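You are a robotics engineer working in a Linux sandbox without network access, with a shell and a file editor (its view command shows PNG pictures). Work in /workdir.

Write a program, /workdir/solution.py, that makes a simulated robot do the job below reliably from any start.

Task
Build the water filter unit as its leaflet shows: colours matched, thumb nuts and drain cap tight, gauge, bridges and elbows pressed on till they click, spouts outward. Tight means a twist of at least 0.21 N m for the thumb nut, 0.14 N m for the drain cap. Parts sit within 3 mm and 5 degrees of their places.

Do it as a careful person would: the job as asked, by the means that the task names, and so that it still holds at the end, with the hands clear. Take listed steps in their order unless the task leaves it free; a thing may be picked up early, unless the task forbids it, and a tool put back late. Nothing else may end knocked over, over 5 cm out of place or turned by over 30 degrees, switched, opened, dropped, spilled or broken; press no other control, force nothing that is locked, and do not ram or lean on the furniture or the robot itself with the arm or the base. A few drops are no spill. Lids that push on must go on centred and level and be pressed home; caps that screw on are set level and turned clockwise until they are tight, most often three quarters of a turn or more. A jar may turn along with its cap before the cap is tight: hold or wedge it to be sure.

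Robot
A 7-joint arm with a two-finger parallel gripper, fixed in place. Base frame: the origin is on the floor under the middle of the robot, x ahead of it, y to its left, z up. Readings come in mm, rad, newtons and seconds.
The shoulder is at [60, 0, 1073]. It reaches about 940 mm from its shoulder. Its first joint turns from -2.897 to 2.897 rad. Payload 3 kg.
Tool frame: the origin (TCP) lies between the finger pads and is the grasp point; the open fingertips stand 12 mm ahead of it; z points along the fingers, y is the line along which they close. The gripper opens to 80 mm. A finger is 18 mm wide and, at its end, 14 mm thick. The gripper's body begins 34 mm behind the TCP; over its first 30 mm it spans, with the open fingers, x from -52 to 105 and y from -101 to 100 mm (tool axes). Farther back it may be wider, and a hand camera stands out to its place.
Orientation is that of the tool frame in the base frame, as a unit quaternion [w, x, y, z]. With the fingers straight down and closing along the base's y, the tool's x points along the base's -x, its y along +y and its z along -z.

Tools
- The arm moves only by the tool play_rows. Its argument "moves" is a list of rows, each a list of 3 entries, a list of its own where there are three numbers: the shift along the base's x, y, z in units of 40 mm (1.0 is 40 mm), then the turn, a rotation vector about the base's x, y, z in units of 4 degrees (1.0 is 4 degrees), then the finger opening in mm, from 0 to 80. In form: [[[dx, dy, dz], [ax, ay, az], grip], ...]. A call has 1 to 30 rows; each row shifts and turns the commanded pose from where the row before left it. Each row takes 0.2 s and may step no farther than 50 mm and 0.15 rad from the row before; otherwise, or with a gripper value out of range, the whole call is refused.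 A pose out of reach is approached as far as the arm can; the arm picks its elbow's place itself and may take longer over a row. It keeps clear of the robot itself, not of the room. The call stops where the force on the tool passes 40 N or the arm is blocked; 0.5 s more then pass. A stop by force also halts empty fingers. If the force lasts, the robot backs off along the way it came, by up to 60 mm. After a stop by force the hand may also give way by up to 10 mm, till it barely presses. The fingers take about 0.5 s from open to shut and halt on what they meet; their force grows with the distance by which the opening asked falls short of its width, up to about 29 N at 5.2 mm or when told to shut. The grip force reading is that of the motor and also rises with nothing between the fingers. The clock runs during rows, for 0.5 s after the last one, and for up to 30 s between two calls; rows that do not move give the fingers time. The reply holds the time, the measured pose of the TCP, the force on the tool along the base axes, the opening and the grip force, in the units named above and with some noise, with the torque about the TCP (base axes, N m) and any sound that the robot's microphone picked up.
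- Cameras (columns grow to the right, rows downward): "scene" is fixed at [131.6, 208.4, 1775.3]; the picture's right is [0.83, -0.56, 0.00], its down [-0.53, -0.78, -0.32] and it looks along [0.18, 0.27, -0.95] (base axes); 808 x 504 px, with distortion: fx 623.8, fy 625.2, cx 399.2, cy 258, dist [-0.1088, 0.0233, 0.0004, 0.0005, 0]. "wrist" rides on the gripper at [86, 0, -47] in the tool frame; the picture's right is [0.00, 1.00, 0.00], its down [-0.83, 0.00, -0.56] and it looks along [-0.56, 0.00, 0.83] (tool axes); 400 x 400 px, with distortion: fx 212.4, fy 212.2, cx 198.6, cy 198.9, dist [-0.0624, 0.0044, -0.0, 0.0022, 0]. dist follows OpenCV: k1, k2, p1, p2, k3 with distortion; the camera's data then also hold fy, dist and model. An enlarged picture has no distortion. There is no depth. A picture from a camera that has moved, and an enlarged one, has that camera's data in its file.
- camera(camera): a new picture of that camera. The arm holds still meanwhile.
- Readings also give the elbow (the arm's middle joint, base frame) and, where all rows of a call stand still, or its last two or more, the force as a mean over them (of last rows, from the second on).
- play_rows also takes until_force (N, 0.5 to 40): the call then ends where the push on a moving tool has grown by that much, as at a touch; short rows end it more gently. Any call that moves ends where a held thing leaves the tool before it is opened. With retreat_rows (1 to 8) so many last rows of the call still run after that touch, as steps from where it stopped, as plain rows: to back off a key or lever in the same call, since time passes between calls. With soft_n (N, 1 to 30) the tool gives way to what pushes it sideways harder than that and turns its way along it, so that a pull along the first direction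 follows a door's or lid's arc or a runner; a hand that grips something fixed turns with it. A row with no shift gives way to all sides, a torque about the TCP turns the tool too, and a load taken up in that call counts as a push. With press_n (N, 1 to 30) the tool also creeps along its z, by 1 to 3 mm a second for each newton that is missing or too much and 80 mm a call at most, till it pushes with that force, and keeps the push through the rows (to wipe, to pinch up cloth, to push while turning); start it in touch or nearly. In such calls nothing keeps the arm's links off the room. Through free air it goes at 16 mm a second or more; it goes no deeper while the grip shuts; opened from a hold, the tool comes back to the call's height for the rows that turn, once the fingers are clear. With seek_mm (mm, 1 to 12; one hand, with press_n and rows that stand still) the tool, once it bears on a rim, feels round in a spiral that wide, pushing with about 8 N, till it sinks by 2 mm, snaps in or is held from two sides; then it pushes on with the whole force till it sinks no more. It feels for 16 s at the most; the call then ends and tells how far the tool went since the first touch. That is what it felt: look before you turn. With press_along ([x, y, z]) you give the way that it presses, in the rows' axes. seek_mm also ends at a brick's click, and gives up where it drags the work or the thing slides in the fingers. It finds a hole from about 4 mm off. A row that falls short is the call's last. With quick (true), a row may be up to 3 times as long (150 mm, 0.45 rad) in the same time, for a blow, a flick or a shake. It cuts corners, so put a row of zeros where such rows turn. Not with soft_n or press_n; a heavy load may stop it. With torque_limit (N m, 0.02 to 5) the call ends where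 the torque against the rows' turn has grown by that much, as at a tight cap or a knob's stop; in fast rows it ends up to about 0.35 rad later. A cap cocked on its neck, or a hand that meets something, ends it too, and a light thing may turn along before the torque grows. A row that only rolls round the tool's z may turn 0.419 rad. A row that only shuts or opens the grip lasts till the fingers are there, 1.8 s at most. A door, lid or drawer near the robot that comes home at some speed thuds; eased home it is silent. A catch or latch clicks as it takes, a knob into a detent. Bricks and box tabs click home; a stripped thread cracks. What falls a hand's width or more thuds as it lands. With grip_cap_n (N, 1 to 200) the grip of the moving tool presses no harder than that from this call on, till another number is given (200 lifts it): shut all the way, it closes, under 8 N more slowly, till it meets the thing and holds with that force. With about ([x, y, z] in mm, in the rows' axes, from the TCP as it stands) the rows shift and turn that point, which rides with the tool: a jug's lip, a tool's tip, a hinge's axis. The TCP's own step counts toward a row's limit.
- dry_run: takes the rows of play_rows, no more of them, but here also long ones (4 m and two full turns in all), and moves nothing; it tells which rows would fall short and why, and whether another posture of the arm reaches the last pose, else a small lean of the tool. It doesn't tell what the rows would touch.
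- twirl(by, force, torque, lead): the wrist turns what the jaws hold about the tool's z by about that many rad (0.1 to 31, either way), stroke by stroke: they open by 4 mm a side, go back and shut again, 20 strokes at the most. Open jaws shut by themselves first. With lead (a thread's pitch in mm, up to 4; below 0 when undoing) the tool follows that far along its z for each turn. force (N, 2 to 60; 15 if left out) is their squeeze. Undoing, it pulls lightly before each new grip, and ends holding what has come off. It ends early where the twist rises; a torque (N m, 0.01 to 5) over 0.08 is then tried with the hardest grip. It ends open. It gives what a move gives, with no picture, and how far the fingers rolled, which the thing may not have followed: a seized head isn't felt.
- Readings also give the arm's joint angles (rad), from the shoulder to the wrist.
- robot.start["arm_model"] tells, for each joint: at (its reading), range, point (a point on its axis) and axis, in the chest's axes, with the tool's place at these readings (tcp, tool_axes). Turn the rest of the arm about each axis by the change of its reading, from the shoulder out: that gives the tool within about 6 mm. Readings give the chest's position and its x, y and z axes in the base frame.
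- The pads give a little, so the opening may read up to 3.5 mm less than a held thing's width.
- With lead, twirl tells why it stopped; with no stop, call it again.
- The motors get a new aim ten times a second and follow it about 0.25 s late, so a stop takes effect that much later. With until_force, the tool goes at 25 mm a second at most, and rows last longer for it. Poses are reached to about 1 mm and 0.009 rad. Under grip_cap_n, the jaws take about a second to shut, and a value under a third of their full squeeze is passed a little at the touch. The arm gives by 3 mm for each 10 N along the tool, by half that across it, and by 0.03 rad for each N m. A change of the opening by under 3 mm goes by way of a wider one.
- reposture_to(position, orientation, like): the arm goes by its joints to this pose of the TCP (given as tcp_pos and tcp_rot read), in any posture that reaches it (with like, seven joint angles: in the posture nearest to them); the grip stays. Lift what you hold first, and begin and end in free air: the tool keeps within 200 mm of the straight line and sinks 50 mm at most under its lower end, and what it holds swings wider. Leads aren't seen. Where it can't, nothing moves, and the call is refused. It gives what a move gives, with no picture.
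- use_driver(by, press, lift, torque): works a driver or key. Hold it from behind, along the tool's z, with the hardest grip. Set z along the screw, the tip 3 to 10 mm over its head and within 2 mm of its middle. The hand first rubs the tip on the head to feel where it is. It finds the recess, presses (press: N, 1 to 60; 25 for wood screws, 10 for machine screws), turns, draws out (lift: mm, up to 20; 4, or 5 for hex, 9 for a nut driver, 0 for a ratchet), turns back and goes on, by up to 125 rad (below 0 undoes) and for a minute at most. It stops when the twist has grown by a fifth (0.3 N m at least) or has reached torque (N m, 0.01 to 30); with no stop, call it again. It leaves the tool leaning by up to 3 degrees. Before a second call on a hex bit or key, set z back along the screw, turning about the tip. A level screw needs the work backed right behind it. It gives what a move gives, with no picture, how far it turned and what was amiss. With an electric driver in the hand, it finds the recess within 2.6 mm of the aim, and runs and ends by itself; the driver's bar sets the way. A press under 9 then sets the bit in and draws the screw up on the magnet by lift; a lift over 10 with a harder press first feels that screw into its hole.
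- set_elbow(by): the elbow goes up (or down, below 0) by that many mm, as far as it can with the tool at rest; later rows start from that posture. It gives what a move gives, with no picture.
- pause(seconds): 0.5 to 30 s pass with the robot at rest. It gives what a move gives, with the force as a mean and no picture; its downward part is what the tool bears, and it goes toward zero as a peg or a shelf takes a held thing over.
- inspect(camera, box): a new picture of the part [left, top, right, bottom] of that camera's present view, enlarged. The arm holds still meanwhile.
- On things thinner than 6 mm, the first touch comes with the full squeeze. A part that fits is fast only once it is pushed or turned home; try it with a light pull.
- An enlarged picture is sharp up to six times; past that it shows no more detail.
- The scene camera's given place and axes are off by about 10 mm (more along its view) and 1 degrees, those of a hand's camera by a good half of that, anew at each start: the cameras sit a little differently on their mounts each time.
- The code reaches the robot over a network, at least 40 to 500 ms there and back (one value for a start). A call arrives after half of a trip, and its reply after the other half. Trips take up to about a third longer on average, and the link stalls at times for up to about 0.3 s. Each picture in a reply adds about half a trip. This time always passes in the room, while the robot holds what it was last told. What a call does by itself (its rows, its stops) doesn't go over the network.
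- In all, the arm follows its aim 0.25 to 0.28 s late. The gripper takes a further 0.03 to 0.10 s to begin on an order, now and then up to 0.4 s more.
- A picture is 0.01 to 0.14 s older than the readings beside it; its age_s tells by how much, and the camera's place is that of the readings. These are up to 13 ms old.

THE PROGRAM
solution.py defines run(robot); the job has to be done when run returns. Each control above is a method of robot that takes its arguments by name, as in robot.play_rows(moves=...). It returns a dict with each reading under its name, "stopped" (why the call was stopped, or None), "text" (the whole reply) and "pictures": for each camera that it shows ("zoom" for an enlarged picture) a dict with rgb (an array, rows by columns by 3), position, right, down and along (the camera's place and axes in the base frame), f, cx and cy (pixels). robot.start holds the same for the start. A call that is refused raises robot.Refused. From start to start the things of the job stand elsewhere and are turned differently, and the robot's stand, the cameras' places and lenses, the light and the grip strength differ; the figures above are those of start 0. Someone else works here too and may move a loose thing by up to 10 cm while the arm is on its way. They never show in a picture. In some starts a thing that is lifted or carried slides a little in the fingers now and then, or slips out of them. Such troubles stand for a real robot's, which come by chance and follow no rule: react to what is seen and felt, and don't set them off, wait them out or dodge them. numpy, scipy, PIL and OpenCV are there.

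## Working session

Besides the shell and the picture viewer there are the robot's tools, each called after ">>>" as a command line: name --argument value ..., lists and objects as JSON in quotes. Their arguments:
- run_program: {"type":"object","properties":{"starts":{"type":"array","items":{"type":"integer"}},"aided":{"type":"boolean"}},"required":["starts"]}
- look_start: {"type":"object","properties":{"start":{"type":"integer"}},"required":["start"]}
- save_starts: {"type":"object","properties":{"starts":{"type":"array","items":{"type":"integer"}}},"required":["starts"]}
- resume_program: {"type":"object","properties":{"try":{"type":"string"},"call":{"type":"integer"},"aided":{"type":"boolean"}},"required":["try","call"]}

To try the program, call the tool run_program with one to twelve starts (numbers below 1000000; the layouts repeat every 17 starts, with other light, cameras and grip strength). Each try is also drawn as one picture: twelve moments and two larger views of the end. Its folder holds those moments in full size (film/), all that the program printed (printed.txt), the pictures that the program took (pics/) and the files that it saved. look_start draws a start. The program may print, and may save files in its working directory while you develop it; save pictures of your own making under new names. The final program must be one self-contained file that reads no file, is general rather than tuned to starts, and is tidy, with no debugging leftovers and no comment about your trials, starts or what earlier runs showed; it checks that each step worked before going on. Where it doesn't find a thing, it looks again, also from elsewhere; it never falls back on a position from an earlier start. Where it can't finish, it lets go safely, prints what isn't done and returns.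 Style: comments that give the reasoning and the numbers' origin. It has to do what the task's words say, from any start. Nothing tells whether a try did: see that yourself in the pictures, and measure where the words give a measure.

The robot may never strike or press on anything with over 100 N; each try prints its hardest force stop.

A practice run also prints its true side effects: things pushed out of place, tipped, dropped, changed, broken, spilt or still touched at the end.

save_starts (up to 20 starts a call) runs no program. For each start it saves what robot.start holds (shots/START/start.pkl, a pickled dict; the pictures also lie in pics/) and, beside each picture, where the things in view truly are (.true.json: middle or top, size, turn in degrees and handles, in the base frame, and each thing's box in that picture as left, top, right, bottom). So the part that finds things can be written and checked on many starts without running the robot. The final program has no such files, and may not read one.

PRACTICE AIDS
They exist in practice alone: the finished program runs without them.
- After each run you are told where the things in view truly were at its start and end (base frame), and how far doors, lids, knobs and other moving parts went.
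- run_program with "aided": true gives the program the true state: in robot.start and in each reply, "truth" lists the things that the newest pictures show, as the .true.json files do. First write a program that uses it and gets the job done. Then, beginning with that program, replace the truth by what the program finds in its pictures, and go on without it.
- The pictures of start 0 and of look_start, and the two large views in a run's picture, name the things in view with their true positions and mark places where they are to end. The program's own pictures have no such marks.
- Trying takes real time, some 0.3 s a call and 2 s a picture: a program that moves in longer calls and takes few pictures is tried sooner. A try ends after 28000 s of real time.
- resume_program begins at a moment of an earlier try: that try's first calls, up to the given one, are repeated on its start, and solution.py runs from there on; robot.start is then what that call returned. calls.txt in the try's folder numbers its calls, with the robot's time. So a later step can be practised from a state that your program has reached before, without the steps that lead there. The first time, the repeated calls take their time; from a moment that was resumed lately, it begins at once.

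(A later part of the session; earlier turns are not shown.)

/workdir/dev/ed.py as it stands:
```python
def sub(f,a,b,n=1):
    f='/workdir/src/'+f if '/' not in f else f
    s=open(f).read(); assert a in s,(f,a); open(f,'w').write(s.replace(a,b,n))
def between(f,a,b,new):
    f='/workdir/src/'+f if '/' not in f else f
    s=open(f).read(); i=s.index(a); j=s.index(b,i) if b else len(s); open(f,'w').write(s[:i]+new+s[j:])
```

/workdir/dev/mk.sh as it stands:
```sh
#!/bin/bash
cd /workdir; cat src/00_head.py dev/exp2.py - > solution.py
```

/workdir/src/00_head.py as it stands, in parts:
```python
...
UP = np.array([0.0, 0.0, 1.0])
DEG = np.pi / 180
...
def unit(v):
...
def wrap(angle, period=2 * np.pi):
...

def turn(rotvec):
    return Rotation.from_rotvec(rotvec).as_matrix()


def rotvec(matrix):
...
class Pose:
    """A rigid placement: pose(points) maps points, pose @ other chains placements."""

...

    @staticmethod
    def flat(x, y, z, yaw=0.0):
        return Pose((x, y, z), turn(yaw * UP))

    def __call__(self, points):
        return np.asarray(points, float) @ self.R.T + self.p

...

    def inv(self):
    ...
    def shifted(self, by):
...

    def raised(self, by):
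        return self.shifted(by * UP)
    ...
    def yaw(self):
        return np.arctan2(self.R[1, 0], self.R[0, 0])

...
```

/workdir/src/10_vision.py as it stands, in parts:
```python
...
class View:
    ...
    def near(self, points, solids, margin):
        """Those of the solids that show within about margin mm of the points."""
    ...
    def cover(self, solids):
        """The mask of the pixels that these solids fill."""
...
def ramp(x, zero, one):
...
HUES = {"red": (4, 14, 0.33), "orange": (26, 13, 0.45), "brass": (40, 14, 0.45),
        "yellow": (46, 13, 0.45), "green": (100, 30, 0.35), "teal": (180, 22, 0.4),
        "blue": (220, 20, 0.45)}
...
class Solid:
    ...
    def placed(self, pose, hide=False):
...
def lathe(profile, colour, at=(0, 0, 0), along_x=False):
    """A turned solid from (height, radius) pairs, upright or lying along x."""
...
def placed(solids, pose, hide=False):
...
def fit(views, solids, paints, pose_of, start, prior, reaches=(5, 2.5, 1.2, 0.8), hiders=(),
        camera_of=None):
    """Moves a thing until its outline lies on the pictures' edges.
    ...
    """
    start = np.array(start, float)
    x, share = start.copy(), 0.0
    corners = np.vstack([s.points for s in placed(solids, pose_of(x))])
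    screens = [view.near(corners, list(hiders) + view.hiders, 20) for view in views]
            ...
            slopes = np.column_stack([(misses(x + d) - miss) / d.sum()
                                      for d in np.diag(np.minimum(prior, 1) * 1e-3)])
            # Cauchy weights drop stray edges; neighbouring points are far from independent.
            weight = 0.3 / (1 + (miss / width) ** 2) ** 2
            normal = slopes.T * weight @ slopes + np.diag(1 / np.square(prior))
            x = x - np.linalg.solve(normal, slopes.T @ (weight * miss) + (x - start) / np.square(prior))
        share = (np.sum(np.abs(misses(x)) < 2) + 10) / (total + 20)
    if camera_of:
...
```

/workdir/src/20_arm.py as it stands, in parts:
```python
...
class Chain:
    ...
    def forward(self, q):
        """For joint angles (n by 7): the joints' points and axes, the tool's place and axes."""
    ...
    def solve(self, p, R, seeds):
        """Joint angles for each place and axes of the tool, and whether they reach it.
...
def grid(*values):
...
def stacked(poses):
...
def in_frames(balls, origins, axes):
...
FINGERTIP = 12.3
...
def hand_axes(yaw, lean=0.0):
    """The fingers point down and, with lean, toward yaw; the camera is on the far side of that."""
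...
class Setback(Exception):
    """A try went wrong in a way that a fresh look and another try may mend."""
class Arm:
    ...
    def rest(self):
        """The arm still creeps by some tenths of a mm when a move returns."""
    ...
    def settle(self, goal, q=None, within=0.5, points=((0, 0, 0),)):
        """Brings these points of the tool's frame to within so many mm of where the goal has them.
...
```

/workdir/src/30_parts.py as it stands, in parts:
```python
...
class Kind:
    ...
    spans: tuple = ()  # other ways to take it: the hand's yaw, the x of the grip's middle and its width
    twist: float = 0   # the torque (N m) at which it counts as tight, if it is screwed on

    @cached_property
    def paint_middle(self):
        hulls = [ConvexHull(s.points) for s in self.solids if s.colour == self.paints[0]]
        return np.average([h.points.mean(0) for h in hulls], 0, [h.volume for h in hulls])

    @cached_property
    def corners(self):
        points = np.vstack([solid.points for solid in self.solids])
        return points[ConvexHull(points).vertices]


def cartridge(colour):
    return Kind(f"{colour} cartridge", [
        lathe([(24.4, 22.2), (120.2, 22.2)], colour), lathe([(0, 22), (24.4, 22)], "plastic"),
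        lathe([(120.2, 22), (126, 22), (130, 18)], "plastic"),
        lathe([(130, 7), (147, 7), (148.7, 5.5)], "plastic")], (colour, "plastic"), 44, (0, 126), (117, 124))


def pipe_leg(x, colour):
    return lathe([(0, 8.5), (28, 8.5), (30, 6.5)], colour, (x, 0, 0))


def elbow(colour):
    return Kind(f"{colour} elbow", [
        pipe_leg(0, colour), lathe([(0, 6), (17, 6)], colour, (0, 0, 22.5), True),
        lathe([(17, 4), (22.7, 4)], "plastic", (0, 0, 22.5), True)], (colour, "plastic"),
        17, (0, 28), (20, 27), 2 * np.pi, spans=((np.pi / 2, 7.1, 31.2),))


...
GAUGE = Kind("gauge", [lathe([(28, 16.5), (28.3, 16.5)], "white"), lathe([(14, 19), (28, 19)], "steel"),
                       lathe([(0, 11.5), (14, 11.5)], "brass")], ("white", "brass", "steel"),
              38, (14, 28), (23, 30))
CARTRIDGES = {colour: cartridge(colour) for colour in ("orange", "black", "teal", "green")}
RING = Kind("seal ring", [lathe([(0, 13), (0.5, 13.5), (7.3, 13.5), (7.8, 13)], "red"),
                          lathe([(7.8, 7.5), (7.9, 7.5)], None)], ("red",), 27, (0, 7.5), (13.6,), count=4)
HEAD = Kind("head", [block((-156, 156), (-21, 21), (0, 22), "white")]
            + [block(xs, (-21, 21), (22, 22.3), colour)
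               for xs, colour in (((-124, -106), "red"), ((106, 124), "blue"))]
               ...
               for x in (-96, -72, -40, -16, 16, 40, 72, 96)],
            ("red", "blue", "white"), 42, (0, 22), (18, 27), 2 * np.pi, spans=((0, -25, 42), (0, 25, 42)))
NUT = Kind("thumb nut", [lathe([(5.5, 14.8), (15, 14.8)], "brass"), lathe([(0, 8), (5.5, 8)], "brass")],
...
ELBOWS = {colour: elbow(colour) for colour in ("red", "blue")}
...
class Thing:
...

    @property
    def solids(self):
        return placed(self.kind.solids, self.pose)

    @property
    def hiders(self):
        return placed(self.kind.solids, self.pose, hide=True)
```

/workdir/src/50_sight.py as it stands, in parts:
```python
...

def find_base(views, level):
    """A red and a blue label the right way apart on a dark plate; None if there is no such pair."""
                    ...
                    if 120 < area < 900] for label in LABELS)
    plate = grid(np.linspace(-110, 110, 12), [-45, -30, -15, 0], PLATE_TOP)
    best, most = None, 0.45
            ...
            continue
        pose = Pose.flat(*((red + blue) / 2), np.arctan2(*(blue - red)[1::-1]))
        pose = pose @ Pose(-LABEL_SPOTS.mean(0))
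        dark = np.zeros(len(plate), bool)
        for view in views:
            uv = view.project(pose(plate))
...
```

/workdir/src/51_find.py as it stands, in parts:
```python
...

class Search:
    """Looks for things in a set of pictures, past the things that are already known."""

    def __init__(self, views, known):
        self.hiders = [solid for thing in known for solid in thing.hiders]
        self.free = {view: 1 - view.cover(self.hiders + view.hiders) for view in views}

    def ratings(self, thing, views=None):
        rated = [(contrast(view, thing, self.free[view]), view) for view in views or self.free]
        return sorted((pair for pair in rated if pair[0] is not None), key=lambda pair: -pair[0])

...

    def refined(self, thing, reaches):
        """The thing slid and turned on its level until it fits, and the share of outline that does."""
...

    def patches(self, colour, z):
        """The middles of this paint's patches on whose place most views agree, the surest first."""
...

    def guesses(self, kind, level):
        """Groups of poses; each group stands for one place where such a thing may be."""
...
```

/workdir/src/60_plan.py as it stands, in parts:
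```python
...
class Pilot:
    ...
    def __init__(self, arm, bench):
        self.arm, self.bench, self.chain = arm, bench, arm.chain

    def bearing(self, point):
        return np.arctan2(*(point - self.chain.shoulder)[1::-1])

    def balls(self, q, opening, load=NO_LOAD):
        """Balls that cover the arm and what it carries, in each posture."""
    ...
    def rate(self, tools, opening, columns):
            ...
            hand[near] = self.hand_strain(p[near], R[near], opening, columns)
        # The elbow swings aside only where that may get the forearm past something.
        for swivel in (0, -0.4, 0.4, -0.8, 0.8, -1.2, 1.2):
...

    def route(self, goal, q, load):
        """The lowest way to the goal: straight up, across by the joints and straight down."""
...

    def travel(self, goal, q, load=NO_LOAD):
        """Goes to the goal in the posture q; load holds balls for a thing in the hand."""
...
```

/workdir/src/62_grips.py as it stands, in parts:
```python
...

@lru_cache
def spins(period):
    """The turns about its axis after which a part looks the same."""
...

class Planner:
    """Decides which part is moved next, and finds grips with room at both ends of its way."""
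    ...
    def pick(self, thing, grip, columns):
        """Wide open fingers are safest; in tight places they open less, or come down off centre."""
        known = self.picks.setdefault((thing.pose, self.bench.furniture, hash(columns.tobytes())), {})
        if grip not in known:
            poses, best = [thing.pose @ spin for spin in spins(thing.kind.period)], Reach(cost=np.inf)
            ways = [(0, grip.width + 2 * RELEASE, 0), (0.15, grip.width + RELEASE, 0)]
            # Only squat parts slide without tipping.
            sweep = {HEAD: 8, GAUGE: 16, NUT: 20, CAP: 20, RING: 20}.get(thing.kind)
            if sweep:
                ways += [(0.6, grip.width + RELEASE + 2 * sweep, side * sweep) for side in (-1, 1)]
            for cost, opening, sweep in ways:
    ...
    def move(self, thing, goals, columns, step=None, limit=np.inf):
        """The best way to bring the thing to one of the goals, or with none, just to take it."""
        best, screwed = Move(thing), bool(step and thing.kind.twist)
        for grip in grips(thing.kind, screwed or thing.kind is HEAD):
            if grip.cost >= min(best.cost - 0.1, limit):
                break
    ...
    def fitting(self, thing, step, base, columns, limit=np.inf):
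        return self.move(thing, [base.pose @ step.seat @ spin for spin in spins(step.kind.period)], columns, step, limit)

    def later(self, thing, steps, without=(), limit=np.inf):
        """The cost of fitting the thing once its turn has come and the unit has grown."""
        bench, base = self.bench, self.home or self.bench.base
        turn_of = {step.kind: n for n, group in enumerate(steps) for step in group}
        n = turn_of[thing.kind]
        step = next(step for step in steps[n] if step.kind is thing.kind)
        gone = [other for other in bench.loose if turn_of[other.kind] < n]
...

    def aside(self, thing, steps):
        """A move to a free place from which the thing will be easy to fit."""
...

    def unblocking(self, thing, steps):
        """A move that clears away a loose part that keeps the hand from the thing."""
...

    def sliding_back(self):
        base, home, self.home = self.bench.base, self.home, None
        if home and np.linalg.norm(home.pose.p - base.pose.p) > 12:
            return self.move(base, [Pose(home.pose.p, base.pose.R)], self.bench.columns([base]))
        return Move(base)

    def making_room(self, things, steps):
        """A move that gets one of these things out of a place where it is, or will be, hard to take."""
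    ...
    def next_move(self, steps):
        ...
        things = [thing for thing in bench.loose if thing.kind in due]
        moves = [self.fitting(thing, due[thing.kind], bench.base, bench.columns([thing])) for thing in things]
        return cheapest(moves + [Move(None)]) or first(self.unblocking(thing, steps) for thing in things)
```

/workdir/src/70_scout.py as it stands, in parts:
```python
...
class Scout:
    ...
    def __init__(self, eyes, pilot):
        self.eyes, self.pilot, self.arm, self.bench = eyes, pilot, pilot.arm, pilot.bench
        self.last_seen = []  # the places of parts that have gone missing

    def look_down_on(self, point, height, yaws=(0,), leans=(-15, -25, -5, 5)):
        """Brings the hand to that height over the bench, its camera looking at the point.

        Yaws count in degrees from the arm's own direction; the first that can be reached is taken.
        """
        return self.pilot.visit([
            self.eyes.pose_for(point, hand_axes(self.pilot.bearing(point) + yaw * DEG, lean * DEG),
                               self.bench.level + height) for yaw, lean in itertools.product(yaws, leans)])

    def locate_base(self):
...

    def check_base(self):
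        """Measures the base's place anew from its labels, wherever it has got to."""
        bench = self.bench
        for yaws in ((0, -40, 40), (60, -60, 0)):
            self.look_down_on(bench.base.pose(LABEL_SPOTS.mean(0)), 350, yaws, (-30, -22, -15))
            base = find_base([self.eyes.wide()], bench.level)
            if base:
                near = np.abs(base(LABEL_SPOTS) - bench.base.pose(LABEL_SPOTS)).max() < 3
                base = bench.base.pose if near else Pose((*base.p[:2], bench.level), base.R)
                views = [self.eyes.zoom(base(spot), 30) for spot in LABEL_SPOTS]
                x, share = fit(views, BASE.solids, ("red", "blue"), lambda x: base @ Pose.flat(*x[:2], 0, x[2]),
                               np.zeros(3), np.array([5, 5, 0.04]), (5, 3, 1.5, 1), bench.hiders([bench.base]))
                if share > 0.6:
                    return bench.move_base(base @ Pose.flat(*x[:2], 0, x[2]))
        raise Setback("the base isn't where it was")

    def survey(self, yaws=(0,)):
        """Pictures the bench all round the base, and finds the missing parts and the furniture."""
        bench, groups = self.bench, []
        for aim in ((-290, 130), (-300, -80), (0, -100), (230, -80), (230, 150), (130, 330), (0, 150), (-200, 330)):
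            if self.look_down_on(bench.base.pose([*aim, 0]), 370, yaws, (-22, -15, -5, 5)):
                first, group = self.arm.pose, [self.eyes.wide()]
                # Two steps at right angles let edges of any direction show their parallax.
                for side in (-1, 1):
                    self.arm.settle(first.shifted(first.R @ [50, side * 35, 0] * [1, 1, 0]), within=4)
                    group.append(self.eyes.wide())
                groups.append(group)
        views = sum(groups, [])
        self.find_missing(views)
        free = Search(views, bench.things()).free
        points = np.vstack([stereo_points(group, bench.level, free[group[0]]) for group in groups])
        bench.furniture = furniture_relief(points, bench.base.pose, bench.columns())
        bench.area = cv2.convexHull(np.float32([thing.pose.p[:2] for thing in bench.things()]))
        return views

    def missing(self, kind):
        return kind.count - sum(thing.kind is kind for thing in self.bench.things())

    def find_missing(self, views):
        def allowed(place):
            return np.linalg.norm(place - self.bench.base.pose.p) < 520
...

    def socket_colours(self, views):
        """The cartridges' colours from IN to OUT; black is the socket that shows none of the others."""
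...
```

```bash
cd /workdir && cat > /tmp/e.py <<'E'
exec(open('/workdir/dev/ed.py').read())
# ---- head
sub('00_head.py','''    def raised(self, by):''','''    @staticmethod
    def about(point, spin):
        """The motion that turns things by this rotation vector about the point."""
        return Pose(point - turn(spin) @ point, turn(spin))

    def raised(self, by):''')
s=open('/workdir/src/00_head.py').read()
a=s.index('    @staticmethod\n    def about'); b=s.index('    def raised')
blk=s[a:b]; s=s[:a]+s[b:]; s=s.replace('    def __call__(self, points):',blk+'    def __call__(self, points):'); 
s=s.replace('''def turn(rotvec):''','''def heading(v):
    return np.arctan2(v[1], v[0])


def turn(rotvec):''').replace('return np.arctan2(self.R[1, 0], self.R[0, 0])','return heading(self.R[:, 0])')
open('/workdir/src/00_head.py','w').write(s)

# ---- parts
between('30_parts.py','    twist: float = 0','def cartridge','''    twist: float = 0   # the torque (N m) at which it counts as tight, if it is screwed on
    falls: tuple = (90, 180)  # the turns about its x (degrees) in which it can lie after a fall

    @cached_property
    def corners(self):
        points = np.vstack([solid.points for solid in self.solids])
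        return points[ConvexHull(points).vertices]

    @cached_property
    def rests(self):
        """The poses in which it can rest on the level 0, the upright one first."""
        poses = [Pose(R=turn([angle * DEG, 0, 0])) for angle in (0, *self.falls)]
        return [pose.raised(-pose(self.corners)[:, 2].min()) for pose in poses]

    def mark(self, rest):
        """The paint that shows best in that pose, and its middle; a fallen gauge hides its dial."""
        paint = "brass" if self is GAUGE and rest.tilt else self.paints[0]
        hulls = [ConvexHull(solid.points) for solid in self.solids if solid.colour == paint]
        return paint, rest(np.average([h.points.mean(0) for h in hulls], 0, [h.volume for h in hulls]))

    def turned(self, rest, point):
        """Things in that pose, at all yaws that can be told apart, with their mark at the point."""
        period = self.period or 2 * np.pi * (0 < rest.tilt < 3)
        return [Thing(self, Pose.flat(*point, yaw) @ rest.shifted(-self.mark(rest)[1]))
                for yaw in np.arange(0, period or 0.1, 30.1 * DEG)]


''')
sub('30_parts.py','''(colour, "plastic"), 44, (0, 126), (117, 124))''','''(colour, "plastic"),
        44, (0, 126), (117, 124), falls=(90,))''')
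between('30_parts.py','        pipe_leg(0, colour), lathe','CAP = ','''        pipe_leg(0, colour), lathe([(0, 6), (17, 6)], colour, (0, 0, 21.5), True),
        lathe([(17, 4), (23, 4)], "plastic", (0, 0, 21.5), True)], (colour, "plastic"),
        17, (0, 28), (20, 27), 2 * np.pi, spans=((np.pi / 2, 7.2, 31.5),), falls=(90, -90, 180))


''')
between('30_parts.py','GAUGE = ','CARTRIDGES','''GAUGE = Kind("gauge", [lathe([(28, 16.5), (28.3, 16.5)], "white"), lathe([(15, 19), (26, 19), (28, 17.4)], "steel"),
                       lathe([(0, 12), (15, 12)], "brass")], ("white", "brass", "steel"), 38, (15, 26), (23, 30))
''')
sub('30_parts.py','''("red",), 27, (0, 7.5), (13.6,), count=4)''','''("red",),
            27, (0, 7.5), (13.6,), count=4, falls=(90,))''')
sub('30_parts.py','''spans=((0, -25, 42), (0, 25, 42)))''','''
            spans=((0, -25, 42), (0, 25, 42)), falls=())''')
sub('30_parts.py','2 * np.pi, \n','2 * np.pi,\n')
sub('30_parts.py','''    @property
    def solids(self):
        return placed(self.kind.solids, self.pose)
''','''    @property
    def corners(self):
        return self.pose(self.kind.corners)

    @property
    def middle(self):
        return self.pose((self.kind.corners.min(0) + self.kind.corners.max(0)) / 2)

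    @property
    def bottom(self):
        return self.corners[:, 2].min()

    @property
    def top(self):
        return self.corners[:, 2].max()

    @property
    def stands(self):
        return self.pose.tilt < 3 * DEG

    @property
    def solids(self):
        return placed(self.kind.solids, self.pose)
''')

# ---- sight
between('50_sight.py','def find_base','    plate = grid','''def between_marks(red, blue, z):
    """The frame at the level z midway between a red mark and a blue one, with x toward the blue."""
    return Pose.flat(*(red + blue)[:2] / 2, z, heading(blue - red))


def labelled(red, blue, level):
    """The base's pose, given where its labels are."""
    return between_marks(red, blue, level) @ Pose(-LABEL_SPOTS.mean(0) * [1, 1, 0])


def crossing(views, colour, near):
    """The point where the lines of sight to this paint's nearest patch meet; None without two of them."""
    across, eyes = [], []
    for view in views:
        places, areas = blobs(view, colour, near[2])
        miss = np.linalg.norm(places - near, axis=1) + 1e3 * (areas < 0.3 * areas.max(initial=0).clip(100, 400))
        if miss.min(initial=1e3) < 60:
            ray = unit(places[miss.argmin()] - view.pose.p)
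            across.append(np.eye(3) - np.outer(ray, ray))
            eyes.append(across[-1] @ view.pose.p)
    return np.linalg.lstsq(np.vstack(across), np.concatenate(eyes), rcond=None)[0] if eyes[1:] else None


def find_base(views, level):
    """A red and a blue label the right way apart on a dark plate; None if there is no such pair."""
    reds, blues = ([p for view in views for p, area in zip(*blobs(view, label.colour, level + PLATE_TOP))
                    if 120 < area < 900] for label in LABELS)
''')
sub('50_sight.py','''        pose = Pose.flat(*((red + blue) / 2), np.arctan2(*(blue - red)[1::-1]))
        pose = pose @ Pose(-LABEL_SPOTS.mean(0))
        dark = np.zeros(len(plate), bool)
''','''        pose, dark = labelled(red, blue, level), np.zeros(len(plate), bool)
''')

# ---- find
between('51_find.py','class Search:','    def ratings','''class Search:
    """Looks for things on a level in a set of pictures, past the things that are already known."""

    def __init__(self, views, known, level):
        # What lies under the level can't hide a thing, but its paint could be taken for one.
        self.hiders = [solid for thing in known for solid in thing.hiders
                       if solid.points[:, 2].max() > level + 3 or solid.colour in (*HUES, "black")]
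        self.free, self.level = {view: 1 - view.cover(self.hiders + view.hiders) for view in views}, level

''')
between('51_find.py','    def refined','    def patches','''    def best(self, things):
        """The one of several poses at a place that looks most like the pictures."""
        views = [view for _, view in self.ratings(things[0])[:4]]
        return max(things, key=lambda thing: sum(share for share, _ in self.ratings(thing, views)))

    def spun(self, thing):
        """A standing elbow looks much the same at any yaw, so all are tried."""
        yaws = np.arange(0, thing.kind.period * thing.stands or 0.1, 15 * DEG)
        return self.best([Thing(thing.kind, thing.pose @ Pose.flat(0, 0, 0, yaw)) for yaw in yaws])

    def refined(self, thing, reaches, tilt=0.0):
        """The thing moved until it fits, and the share of outline that does.

        It slides and turns on its level; given a spread of tilt, it is free in all ways.
        """
        def pose_of(x):
            return Pose.about(thing.middle, x[3:]).shifted(x[:3]) @ thing.pose

        views = [view for _, view in self.ratings(thing)[:6]] or list(self.free)
        spin = 0.5 * bool(thing.kind.period or not thing.stands)
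        x, share = fit(views, thing.kind.solids, thing.kind.paints, pose_of, np.zeros(6),
                       np.array([30, 30, 50 * tilt, tilt, tilt, spin]), reaches, self.hiders)
        return Thing(thing.kind, pose_of(x)), share

''')
between('51_find.py','    def guesses',None,'''    def guesses(self, kind, rest):
        """Groups of things in that pose of rest; each group stands for one place where one may be."""
        if kind is HEAD:
            reds, blues = (self.patches(colour, self.level + 22) for colour in ("red", "blue"))
            return [[Thing(kind, between_marks(red, blue, self.level))]
                    for red, blue in itertools.product(reds, blues) if abs(np.linalg.norm(blue - red) - 230) < 15]
        paint, middle = kind.mark(rest)
        return [kind.turned(rest, place) for place in self.patches(paint, self.level + middle[2])]

    def find(self, kind, rests, allowed):
        """The things of this kind at allowed places, with their scores, the best first."""
        rough = [self.best(things) for rest in rests for things in self.guesses(kind, rest)
                 if allowed(things[0].middle)]
        kept = []
        for thing in sorted(rough, key=lambda thing: -(self.score(thing) or 0))[:kind.count + 2]:
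            thing, _ = self.refined(self.climbed(thing), (7, 5, 3))
            if kind in ELBOWS.values():
                thing, _ = self.refined(self.spun(thing), (4, 3))
            if all(np.linalg.norm(thing.middle - other.middle) > 20 for _, other in kept):
                kept.append((self.score(thing) or 0, thing))
        return sorted(kept, key=lambda pair: -pair[0])
''')
# fit: numbers with no spread stay as they are
sub('10_vision.py','''    x, share = start.copy(), 0.0
''','''    x, share, loose = start.copy(), 0.0, np.flatnonzero(prior)
''')
sub('10_vision.py','''                                      for d in np.diag(np.minimum(prior, 1) * 1e-3)])''','''                                      for d in np.diag(np.minimum(prior, 1) * 1e-3)[loose]])''')
sub('10_vision.py','''            normal = slopes.T * weight @ slopes + np.diag(1 / np.square(prior))
            x = x - np.linalg.solve(normal, slopes.T @ (weight * miss) + (x - start) / np.square(prior))
''','''            stiffness = np.diag(1 / np.square(prior[loose]))
            x[loose] -= np.linalg.solve(slopes.T * weight @ slopes + stiffness,
                                        slopes.T @ (weight * miss) + stiffness @ (x - start)[loose])
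''')
sub('10_vision.py','''    x, share, loose = start.copy(), 0.0, np.flatnonzero(prior)
''','''    x, share, loose = start.copy(), 0.0, np.flatnonzero(prior)
''')
sub('10_vision.py','''    start = np.array(start, float)
''','''    start, prior = np.array(start, float), np.array(prior, float)
''')

# ---- plan
sub('60_plan.py','''        self.arm, self.bench, self.chain = arm, bench, arm.chain

    def bearing(self, point):
        return np.arctan2(*(point - self.chain.shoulder)[1::-1])
''','''        self.arm, self.bench, self.chain = arm, bench, arm.chain
        self.spurned = []  # poses of the tool at which something has gone wrong

    def bearing(self, point):
        return heading(point - self.chain.shoulder)
''')
sub('60_plan.py','''        # The elbow swings aside only''','''        # The next try comes from another side: 20 mm or 25 degrees count as different.
        for pose in self.spurned:
            hand += 0.5 * ((np.linalg.norm(p - pose.p, axis=1) < 20) & (np.sum(R * pose.R, (1, 2)) > 2.81))
        # The elbow swings aside only''')
between('60_plan.py','    def route','    def travel','''    def ascent(self, pose, q, height):
        """Postures straight over the pose as near that height as the arm gets, and drawn in at that height."""
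        ups = [pose.raised(by) for by in np.linspace(max(height - pose.p[2], 0), 0, 8)]
        inward = unit((self.chain.shoulder - pose.p) * [1, 1, 0])
        postures, reached = self.chain.solve(*stacked(ups[:1]), q)
        if reached[0]:
            return [postures[0], postures[0]]
        postures, reached = self.chain.solve(*stacked(ups + [ups[0].shifted(by * inward) for by in range(20, 180, 20)]), q)
        return [np.vstack([postures[part][reached[part]], q])[0] for part in (slice(8), slice(8, 16))]

    def route(self, goal, q, load):
        """The lowest way to the goal, by the joints between a straight rise and a straight descent."""
        start, columns = self.arm.pose, self.bench.columns()
        heights = np.arange(min(start.p[2], goal.p[2]), self.bench.level + 520, 20)
        for margin, height in itertools.product((18, 6), heights):
            corners = self.ascent(start, self.arm.q, height) + self.ascent(goal, q, height)[::-1]
            # Rows of about 40 mm, each checked at three places.
            legs = [np.linspace(a, b, 3 * int(np.ceil(max(np.abs(b - a) / [.05, .07, .1, .07, .1, .1, .12]))) + 1)
                    for a, b in zip(corners, corners[1:])]
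            balls = [self.balls(leg, self.arm.width, load) for leg in legs]
            lowest = (balls[1][..., 2] - balls[1][..., 3]).min() - self.bench.level
            if lowest > OVERHEAD - 20 and self.room(np.vstack(balls), columns, 20).min() > margin:
                *_, tcp, R = self.chain.forward(np.vstack([corners[0]] + [leg[3::3] for leg in legs]))
                way = list(map(Pose, tcp, R))
                # The model is some mm off, so the ends are put right over the true poses.
                way[0], way[-1] = (end.raised(max(top.p[2] - end.p[2], 0)) for end, top in ((start, way[0]), (goal, way[-1])))
                return way, corners[-1]
        raise Setback("no clear way there")

''')
E
python3 /tmp/e.py; sed -n '/def ascent/,/def visit/p' src/60_plan.py | head -5
```

```text
    def ascent(self, pose, q, height):
        """Postures straight over the pose as near that height as the arm gets, and drawn in at that height."""
        ups = [pose.raised(by) for by in np.linspace(max(height - pose.p[2], 0), 0, 8)]
        inward = unit((self.chain.shoulder - pose.p) * [1, 1, 0])
        postures, reached = self.chain.solve(*stacked(ups[:1]), q)
```

```bash
cd /workdir && cat > /tmp/e.py <<'E'
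exec(open('/workdir/dev/ed.py').read())
f='62_grips.py'
between(f,'@lru_cache\ndef grips','class Planner','''def sole(lean):
    """How high the TCP is when the fingers' lowest corner is a good mm over the ground."""
    return FINGERTIP * np.cos(lean) + 9 * np.sin(abs(lean)) + 1.3


def touch(kind, grip, x=0):
    """The length of the line on which the pads bear; they span 18 mm in x and reach from -8 to 12 in z."""
    line = grip.inv()(grid(x, 0, np.arange(*kind.waist, 0.5)))
    return np.sum((np.abs(line[:, 0]) < 9) & (np.abs(line[:, 2] - 2) < 10)) / 2


@lru_cache
def standing_grips(kind, upright):
    """The ways to hold a standing part, the best first.

    The flat pads keep a part as it stood, so the hand may lean, which lengthens its reach.
    """
    if kind is BASE:
        # The camera only has room toward the farther post.
        return [Grip(Pose((x, ROW_Y, PLATE_TOP + 15), hand_axes(np.pi * (x < 0))), 53.4, 0) for x in SOCKET_XS[1:3]]
    options = []
    for lean, height, (yaw, x, width), side, short in itertools.product(
            np.array([0] if upright else [0, -10, 10, -20, 20, -30, 30, -40, -50]) * DEG, kind.grips,
            [(0, 0, kind.width), *kind.spans], (0, np.pi) if kind.period > np.pi else (0,),
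            (0,) if kind.period or upright else (0, 6)):
        pose = Pose((x - short * np.sign(lean), 0, max(height, sole(lean))), hand_axes(yaw + side, lean))
        # An elbow's spout should be on the camera's side, where its yaw shows.
        hidden = kind in ELBOWS.values() and not yaw + side
        if touch(kind, pose, x) >= 4 and (lean or not short):
            options.append(Grip(pose, width, 0.6 * lean ** 2 + 0.15 * (height > kind.grips[0]) + 0.05 * short
                                + 0.4 * bool(yaw or x or hidden) + 0.2 * ramp(touch(kind, pose, x), 6, 4)))
    return sorted(options, key=lambda grip: grip.cost)


LEANS = np.arange(-50, 51, 5) * DEG


@lru_cache(16)
def fallen_grips(kind, pose):
    """The ways to hold a part as it lies, closing along one of its level axes, the best first."""
    corners, axis, options = pose(kind.corners), pose.R[:, 2], []
    if kind.period:
        lines = pose.R.T
    elif abs(axis[2]) < 0.95:
        lines = [unit(np.cross(axis, UP)), axis]
    else:
        lines = [turn(yaw * UP)[0] for yaw in np.arange(0, 180, 30) * DEG]
    for line, side, lean, lower, short in itertools.product(
            [line for line in lines if abs(line[2]) < 0.5], (-np.pi / 2, np.pi / 2), LEANS[LEANS < 0.55],
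            (0,) if kind.period else (0, 6), (0, 5)):
        R, p = hand_axes(heading(line) + side, lean), pose([0, 0, kind.grips[0] - lower])
        across = (corners - p) @ R[:, 1]
        p += R[:, 1] * (across.min() + across.max()) / 2 - short * R[:, 2]
        p[2] = max(p[2], corners[:, 2].min() + sole(lean))
        grip = pose.inv() @ Pose(p, R)
        # The palm begins 34 mm behind the TCP.
        if np.ptp(across) < 55 and touch(kind, grip) >= 4 and grip.inv()(kind.corners)[:, 2].min() > -31:
            options.append(Grip(grip, np.ptp(across), 0.2 * lean ** 2 + 0.02 * short + 0.3 * ramp(touch(kind, grip), 12, 4)))
    return sorted(options, key=lambda grip: grip.cost)


def turnings(thing):
    """The ways to take a fallen part and turn it by leaning the hand: the cost, the grip and the part then.

    The lean can change by 75 degrees or so over the bench; a part falls the rest of the way by itself.
    """
    kind, options = thing.kind, []
    foot = kind.corners[kind.corners[:, 2] < 1, 1].max()
    totter = 0.7 * np.arctan(2 * foot / kind.corners[:, 2].max())
    for grip, lean in itertools.product(fallen_grips(kind, thing.pose), LEANS):
        turned = Thing(kind, Pose(UP * sole(lean), hand_axes(0, lean)) @ grip.pose.inv())
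        tilt, drop = turned.pose.tilt, max(turned.bottom, 0)
        # Short of standing it up, one may lay it on its side from its head, or just lay it handier.
        cost = (0.7 * tilt / totter if tilt < totter else np.inf if abs(tilt - np.pi / 2) > 0.2
                else abs(tilt - np.pi / 2) + (1.5 if thing.pose.tilt > 2 else 3))
        if cost < np.inf and drop < 5:
            turned.pose = turned.pose.shifted(-np.append(turned.middle[:2], turned.bottom - drop))
            options.append((cost + grip.cost + 0.1 * drop, grip, turned))
    return sorted(options, key=lambda option: option[0])


''')
sub(f,'''        known = self.picks.setdefault((thing.pose, self.bench.furniture, hash(columns.tobytes())), {})
        if grip not in known:
            poses, best = [thing.pose @ spin for spin in spins(thing.kind.period)], Reach(cost=np.inf)
''','''        situation = thing.pose, self.bench.furniture, hash(columns.tobytes()), len(self.pilot.spurned)
        known = self.picks.setdefault(situation, {})
        if grip not in known:
            poses, best = alike(thing, thing.kind.period), Reach(cost=np.inf)
''')
sub(f,'''            if sweep:
''','''            if sweep and thing.stands:
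''')
sub(f,'''def sole(lean):''','''def alike(thing, period):
    """The poses that differ from the thing's by a turn about its upright axis."""
    return [thing.pose @ spin for spin in spins(period)] if thing.stands else [thing.pose]


def sole(lean):''')
sub(f,'''        for grip in grips(thing.kind, screwed or thing.kind is HEAD):
''','''        kind = thing.kind
        for grip in standing_grips(kind, screwed or kind is HEAD) if thing.stands else fallen_grips(kind, thing.pose):
''')
sub(f,'''        best, screwed = Move(thing), bool(step and thing.kind.twist)
        kind = thing.kind
''','''        kind, best, screwed = thing.kind, Move(thing), bool(step and thing.kind.twist)
''')
sub(f,'''        return self.move(thing, [base.pose @ step.seat @ spin for spin in spins(step.kind.period)], columns, step, limit)
''','''        return self.move(thing, alike(Thing(step.kind, base.pose @ step.seat), step.kind.period), columns, step, limit)
''')
sub(f,'''        bench, base = self.bench, self.home or self.bench.base
''','''        bench, base = self.bench, self.home or self.bench.base
        if not thing.stands or thing.bottom > bench.level + 4:
            return np.inf
''')
between(f,'    def aside(','    def unblocking','''    def spares_reserved(self, thing, moved):
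        return all(gaps(balls, columns_of(moved.kind, moved.pose)) > 25 for other, balls in self.reserved
                   if other is not thing and other in self.bench.things())

    def aside(self, thing, steps):
        """A move to a free place from which the thing will be easy to fit."""
        kind, best, taking = thing.kind, Move(thing), self.taking(thing)
        if kind is HEAD or not taking:
            return best
        if not thing.stands:
            return self.righting(thing)
        columns, period = self.bench.columns([thing]), min(kind.period, np.pi)
        options = (Thing(kind, Pose.flat(*place, yaw)) for place in self.free_places(thing)
                   for yaw in np.arange(0, period or 0.1, 30 * DEG) + self.bench.base.pose.yaw)
        options = (moved for moved in options if self.spares_reserved(thing, moved))
        for moved in itertools.islice(options, 48 if period else 12):
            cost = self.later(moved, steps, [thing], AWKWARD - 0.2)
            if cost < AWKWARD - 0.2:
                move = self.move(thing, alike(moved, period), columns, limit=best.cost - cost)
                best = cheapest([best, replace(move, cost=move.cost + cost)])
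                if best.cost < taking.cost + 0.6:
                    break
        return best

    def righting(self, thing):
        """A move that stands a fallen part on a free place, or lays it there so that the next one can."""
        best, columns = Move(thing), self.bench.columns([thing])
        places = list(itertools.islice(self.free_places(thing), 6))
        for cost, grip, turned in turnings(thing):
            if cost >= best.cost - 0.2:
                break
            pick = self.pick(thing, grip, columns)
            if places and cost + pick.cost < best.cost - 0.2:
                goals = [Pose.flat(*place, yaw) @ turned.pose for place in places for yaw in np.arange(0, 360, 20) * DEG]
                ends = in_frames(grid(0, 0, thing.kind.waist, 40), *stacked(goals))
                # To stand it up, the hand leans toward a part's top, which is easiest on the robot's side.
                goals = [goal for goal, room in zip(goals, self.pilot.room(ends, columns, 1)) if goal.tilt < 1
                         or room > 0 and np.cos(heading(goal.R[:, 2]) - self.pilot.bearing(goal.p)) < -0.8]
                place = self.reach(goals, grip, grip.width + RELEASE, columns) if goals else Reach(cost=np.inf)
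                best = cheapest([best, Move(thing, grip, pick, place, cost + pick.cost + place.cost)])
        return best

    def putting_down(self, thing, grip):
        """Where the part in the hand can be put: on the bench where it came from, or else on a free place."""
        origin = np.append(thing.middle[:2], thing.bottom)
        for place in itertools.chain([origin] * int(origin[2] < self.bench.level + 4), self.free_places(thing)):
            poses = alike(Thing(thing.kind, thing.pose.shifted(place - origin)), min(thing.kind.period, np.pi))
            reach = self.reach(poses, grip, grip.width + RELEASE, self.bench.columns())
            if reach.cost < np.inf:
                return Move(thing, grip, place=reach, cost=reach.cost)
        raise Setback(f"no place to put the {thing.kind.name} down")

''')
between(f,'    def sliding_back','    def making_room','''    def sliding_back(self):
        base = self.bench.base
        if not self.home:
            return Move(base)
        return self.move(base, [Pose(self.home.pose.p, base.pose.R)], self.bench.columns([base]))

''')
sub(f,'''        bench = self.bench
        # What the growing''','''        bench = self.bench
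        if self.home and np.linalg.norm(self.home.pose.p - bench.base.pose.p) < 12:
            self.home = None
        # What the growing''')
sub(f,'''        moves = [self.fitting(thing, due[thing.kind], bench.base, bench.columns([thing])) for thing in things]
''','''        moves = [self.fitting(thing, due[thing.kind], bench.base, bench.columns([thing]))
                 for thing in things if thing.stands]
''')

f='70_scout.py'
sub(f,'''        self.last_seen = []  # the places of parts that have gone missing

    def look_down_on(self, point, height, yaws=(0,), leans=(-15, -25, -5, 5)):
        """Brings the hand to that height over the bench, its camera looking at the point.

        Yaws count in degrees from the arm's own direction; the first that can be reached is taken.
        """
        return self.pilot.visit([
            self.eyes.pose_for(point, hand_axes(self.pilot.bearing(point) + yaw * DEG, lean * DEG),
                               self.bench.level + height) for yaw, lean in itertools.product(yaws, leans)])
''','''        self.unsure = []  # places where something may have been moved or dropped
        self.missed = []  # things that were once taken for gone

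    def look_down_on(self, point, height, yaws=(0,), leans=(-15, -25, -5, 5)):
        """Brings the hand to that height over the bench, or 60 mm more, its camera looking at the point.

        Yaws count in degrees from the arm's own direction; the first that can be reached is taken.
        """
        return self.pilot.visit([
            self.eyes.pose_for(point, hand_axes(self.pilot.bearing(point) + yaw * DEG, lean * DEG), z)
            for z, yaw, lean in itertools.product(self.bench.level + height + np.array([0, 60]), yaws, leans)])

    def from_three_sides(self, point, height, picture):
        views = [picture() for yaws in ((0, 180), (-80, -50, -110), (80, 50, 110))
                 if self.look_down_on(point, height, yaws)]
        return views or [picture()]

    def search(self, views, thing):
        return Search(views, self.bench.things([thing]), thing.bottom)
''')
between(f,'    def check_base','    def socket_colours','''    def check_base(self):
        """Measures the base's place anew from its labels, wherever it has got to."""
        bench = self.bench
        for yaws in ((0, -40, 40), (60, -60, 0), (-60, 0)):
            self.look_down_on(bench.base.pose(LABEL_SPOTS.mean(0)), 350, yaws, (-30, -22, -15))
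            rough = find_base([self.eyes.wide()], bench.level) or bench.base.pose
            views = [self.eyes.zoom(rough(spot), 35) for spot in LABEL_SPOTS]
            # The lettering would catch a fit that starts more than 4 mm off.
            starts = [bench.base.pose, find_base(views + [self.eyes.wide()], bench.level) or rough]
            for base in starts:
                x, share = fit(views, BASE.solids, ("red", "blue"), lambda x: base @ Pose.flat(*x[:2], 0, x[2]),
                               np.zeros(3), [5, 5, 0.04], (3, 1.5, 1), bench.hiders([bench.base]))
                if share > 0.8:
                    return bench.move_base(base @ Pose.flat(*x[:2], 0, x[2]))
        raise Setback("the base isn't where it was")

    def survey(self, yaws=(0,), fallen=False):
        """Pictures the bench all round the base, and finds the missing parts and the furniture."""
        bench, groups = self.bench, []
        for aim in ((-290, 130), (-300, -80), (0, -100), (230, -80), (230, 150), (130, 330), (0, 150), (-200, 330)):
            if self.look_down_on(bench.base.pose([*aim, 0]), 370, yaws, (-22, -15, -5, 5)):
                first, group = self.arm.pose, [self.eyes.wide()]
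                # Two steps at right angles let edges of any direction show their parallax.
                for side in (-1, 1):
                    self.arm.settle(first.shifted(first.R @ [50, side * 35, 0] * [1, 1, 0]), within=4)
                    group.append(self.eyes.wide())
                groups.append(group)
        views = sum(groups, [])
        if fallen:
            self.take_stock([group[0] for group in groups])
        else:
            for kind in filter(self.missing, KINDS):
                found = Search(views, bench.things(), bench.level).find(kind, kind.rests[:1], self.near_base)
                bench.loose += [thing for score, thing in found[:self.missing(kind)] if score > SURE]
            bench.area = cv2.convexHull(np.float32([thing.pose.p[:2] for thing in bench.things()]))
        free = Search(views, bench.things(), bench.level).free
        points = np.vstack([stereo_points(group, bench.level, free[group[0]]) for group in groups])
        bench.furniture = furniture_relief(points, bench.base.pose, bench.columns())
        return views

    def near_base(self, place):
        return np.linalg.norm(place - self.bench.base.pose.p) < 560

    def on_unit(self, place):
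        return np.all(np.abs(self.bench.base.pose.inv()(place)[:2]) < [170, 70])

    def missing(self, kind):
        return kind.count - sum(thing.kind is kind for thing in self.bench.things())

    def unseen(self, views, things, least):
        """Those of the things whose place is in sight, but shows too little of their paint."""
        scores = [self.search(views, thing).score(thing) for thing in things]
        return [thing for thing, score in zip(things, scores) if score is not None and score < least]

    def take_stock(self, views):
        """Forgets the parts that are gone from their places, and finds missing ones however they lie."""
        bench = self.bench
        for thing in self.unseen(views, bench.loose, 0.3):
            bench.loose.remove(thing)
        for kind in filter(self.missing, KINDS):
            levels = ((0, self.near_base), (PLATE_TOP, self.near_base), (SHOULDER, self.on_unit), (HEAD_TOP, self.on_unit))
            found = [pair for height, allowed in levels
                     for pair in Search(views, bench.things(), bench.level + height).find(kind, kind.rests, allowed)]
            tried = []
            for score, thing in sorted(found, key=lambda pair: -pair[0]):
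                fresh = all(np.linalg.norm((thing.middle - other)[:2]) > 30 for other in tried)
                if self.missing(kind) and score > 0.35 and fresh and len(tried) < kind.count + 2:
                    tried.append(thing.middle)
                    bench.loose += self.examined(thing)

    def examined(self, rough):
        """The part as close pictures from three sides show it to lie, in a list; none if it isn't there."""
        kind, options = rough.kind, []
        views = self.from_three_sides(rough.middle, 240, lambda: self.eyes.zoom(rough.corners, 25))
        search = Search(views, self.bench.things(), rough.bottom)
        starts = [rough] + [search.best(kind.turned(rest, point)) for rest in kind.rests if kind is not HEAD
                            for point in search.crossing(kind.mark(rest)[0], rough.middle)]
        for start in starts:
            thing, share = search.refined(start, (9, 6, 4, 2), 0.15)
            if thing.pose.tilt < 8 * DEG:
                thing.pose = Pose.about(thing.middle, np.cross(thing.pose.R[:, 2], UP)) @ thing.pose
                thing.pose = Pose.flat(*thing.pose.p, thing.pose.yaw)
            if thing.bottom < self.bench.level + 3:
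                thing.pose = thing.pose.raised(self.bench.level - thing.bottom)
            thing, share = search.refined(thing, (2, 1))
            options.append((share + 0.5 * (search.score(thing) or 0), thing))
        merit, thing = max(options, key=lambda option: option[0])
        return [thing] * (merit > 0.85)

    def look_again(self, all_over=False):
        """Looks where something may have changed and, while parts are missing, all over the bench."""
        while self.unsure:
            place = np.append(self.unsure[-1][:2], self.bench.level)
            self.unsure = [other for other in self.unsure if np.linalg.norm((other - place)[:2]) > 90]
            self.take_stock(self.from_three_sides(place, 280, self.eyes.wide))
        for yaw in (-50, 50):
            if any(map(self.missing, KINDS)) or all_over and yaw < 0:
                self.survey((yaw, yaw / 2, 0), fallen=True)

    def lose(self, thing):
        self.bench.loose.remove(thing)
        self.unsure.append(thing.middle)

    def close_look(self, thing):
        """The part as an enlarged picture shows it, and the share of its outline that fits."""
        search = self.search([self.eyes.zoom(thing.corners, 12)], thing)
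        found, share = search.refined(search.spun(thing), (7, 4, 2, 1))
        if share < 0.7:
            other = search.refined(search.spun(search.climbed(thing)), (7, 4, 2, 1))
            found, share = other if other[1] > share + 0.1 else (found, share)
        return found, share

    def review(self, held=()):
        """Checks that the loose parts round the hand are still where they were; held ones hide them."""
        view = self.eyes.wide()
        view.hiders += held
        # Glare can make a part seem gone from one side, so none is taken for gone twice at a place.
        near = [thing for thing in self.bench.loose if np.linalg.norm((thing.middle - view.tool.p)[:2]) < 200
                and all(np.linalg.norm(thing.middle - other.middle) > 8 for other in self.missed)]
        for thing in self.unseen([view], near, 0.25):
            found, share = self.close_look(thing)
            if share < 0.55 or np.linalg.norm(found.middle - thing.middle) > 8:
                self.missed.append(thing)
                self.lose(thing)
                raise Setback(f"the {thing.kind.name} has been moved")

    def pinpoint(self, thing):
        """Measures a loose part's place from close by; a plan holds only if it is about as expected."""
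        found, share = self.close_look(thing)
        if share < 0.5:
            self.lose(thing)
            raise Setback(f"the {thing.kind.name} isn't where it was")
        turned = wrap(rotvec(found.pose.R @ thing.pose.R.T)[2], thing.kind.period or 2 * np.pi)
        shift = np.linalg.norm(found.middle - thing.middle)
        thing.pose = Pose.about(found.middle, (turned - rotvec(found.pose.R @ thing.pose.R.T)[2]) * UP) @ found.pose
        if shift > 10 or abs(turned) > 12 * DEG:
            raise Setback(f"the {thing.kind.name} stands otherwise than it seemed")

''')
# crossing belongs to Search
s=open('/workdir/src/50_sight.py').read(); a=s.index('def crossing'); b=s.index('def find_base'); open('/workdir/src/50_sight.py','w').write(s[:a]+s[b:])
sub('51_find.py','''    def guesses(''','''    def crossing(self, colour, near):
        """The point where the lines of sight to this paint's nearest patch meet, in a list, if there are two."""
        across, eyes = [], []
        for view, free in self.free.items():
            places, areas = blobs(view, colour, near[2], free)
            miss = np.linalg.norm(places - near, axis=1) + 1e3 * (areas < 60)
            if miss.min(initial=1e3) < 60:
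                ray = unit(places[miss.argmin()] - view.pose.p)
                across.append(np.eye(3) - np.outer(ray, ray))
                eyes.append(across[-1] @ view.pose.p)
        return [np.linalg.lstsq(np.vstack(across), np.concatenate(eyes), rcond=None)[0]] if eyes[1:] else []

    def guesses(''')
E
python3 /tmp/e.py
```

```text
(no output)
```

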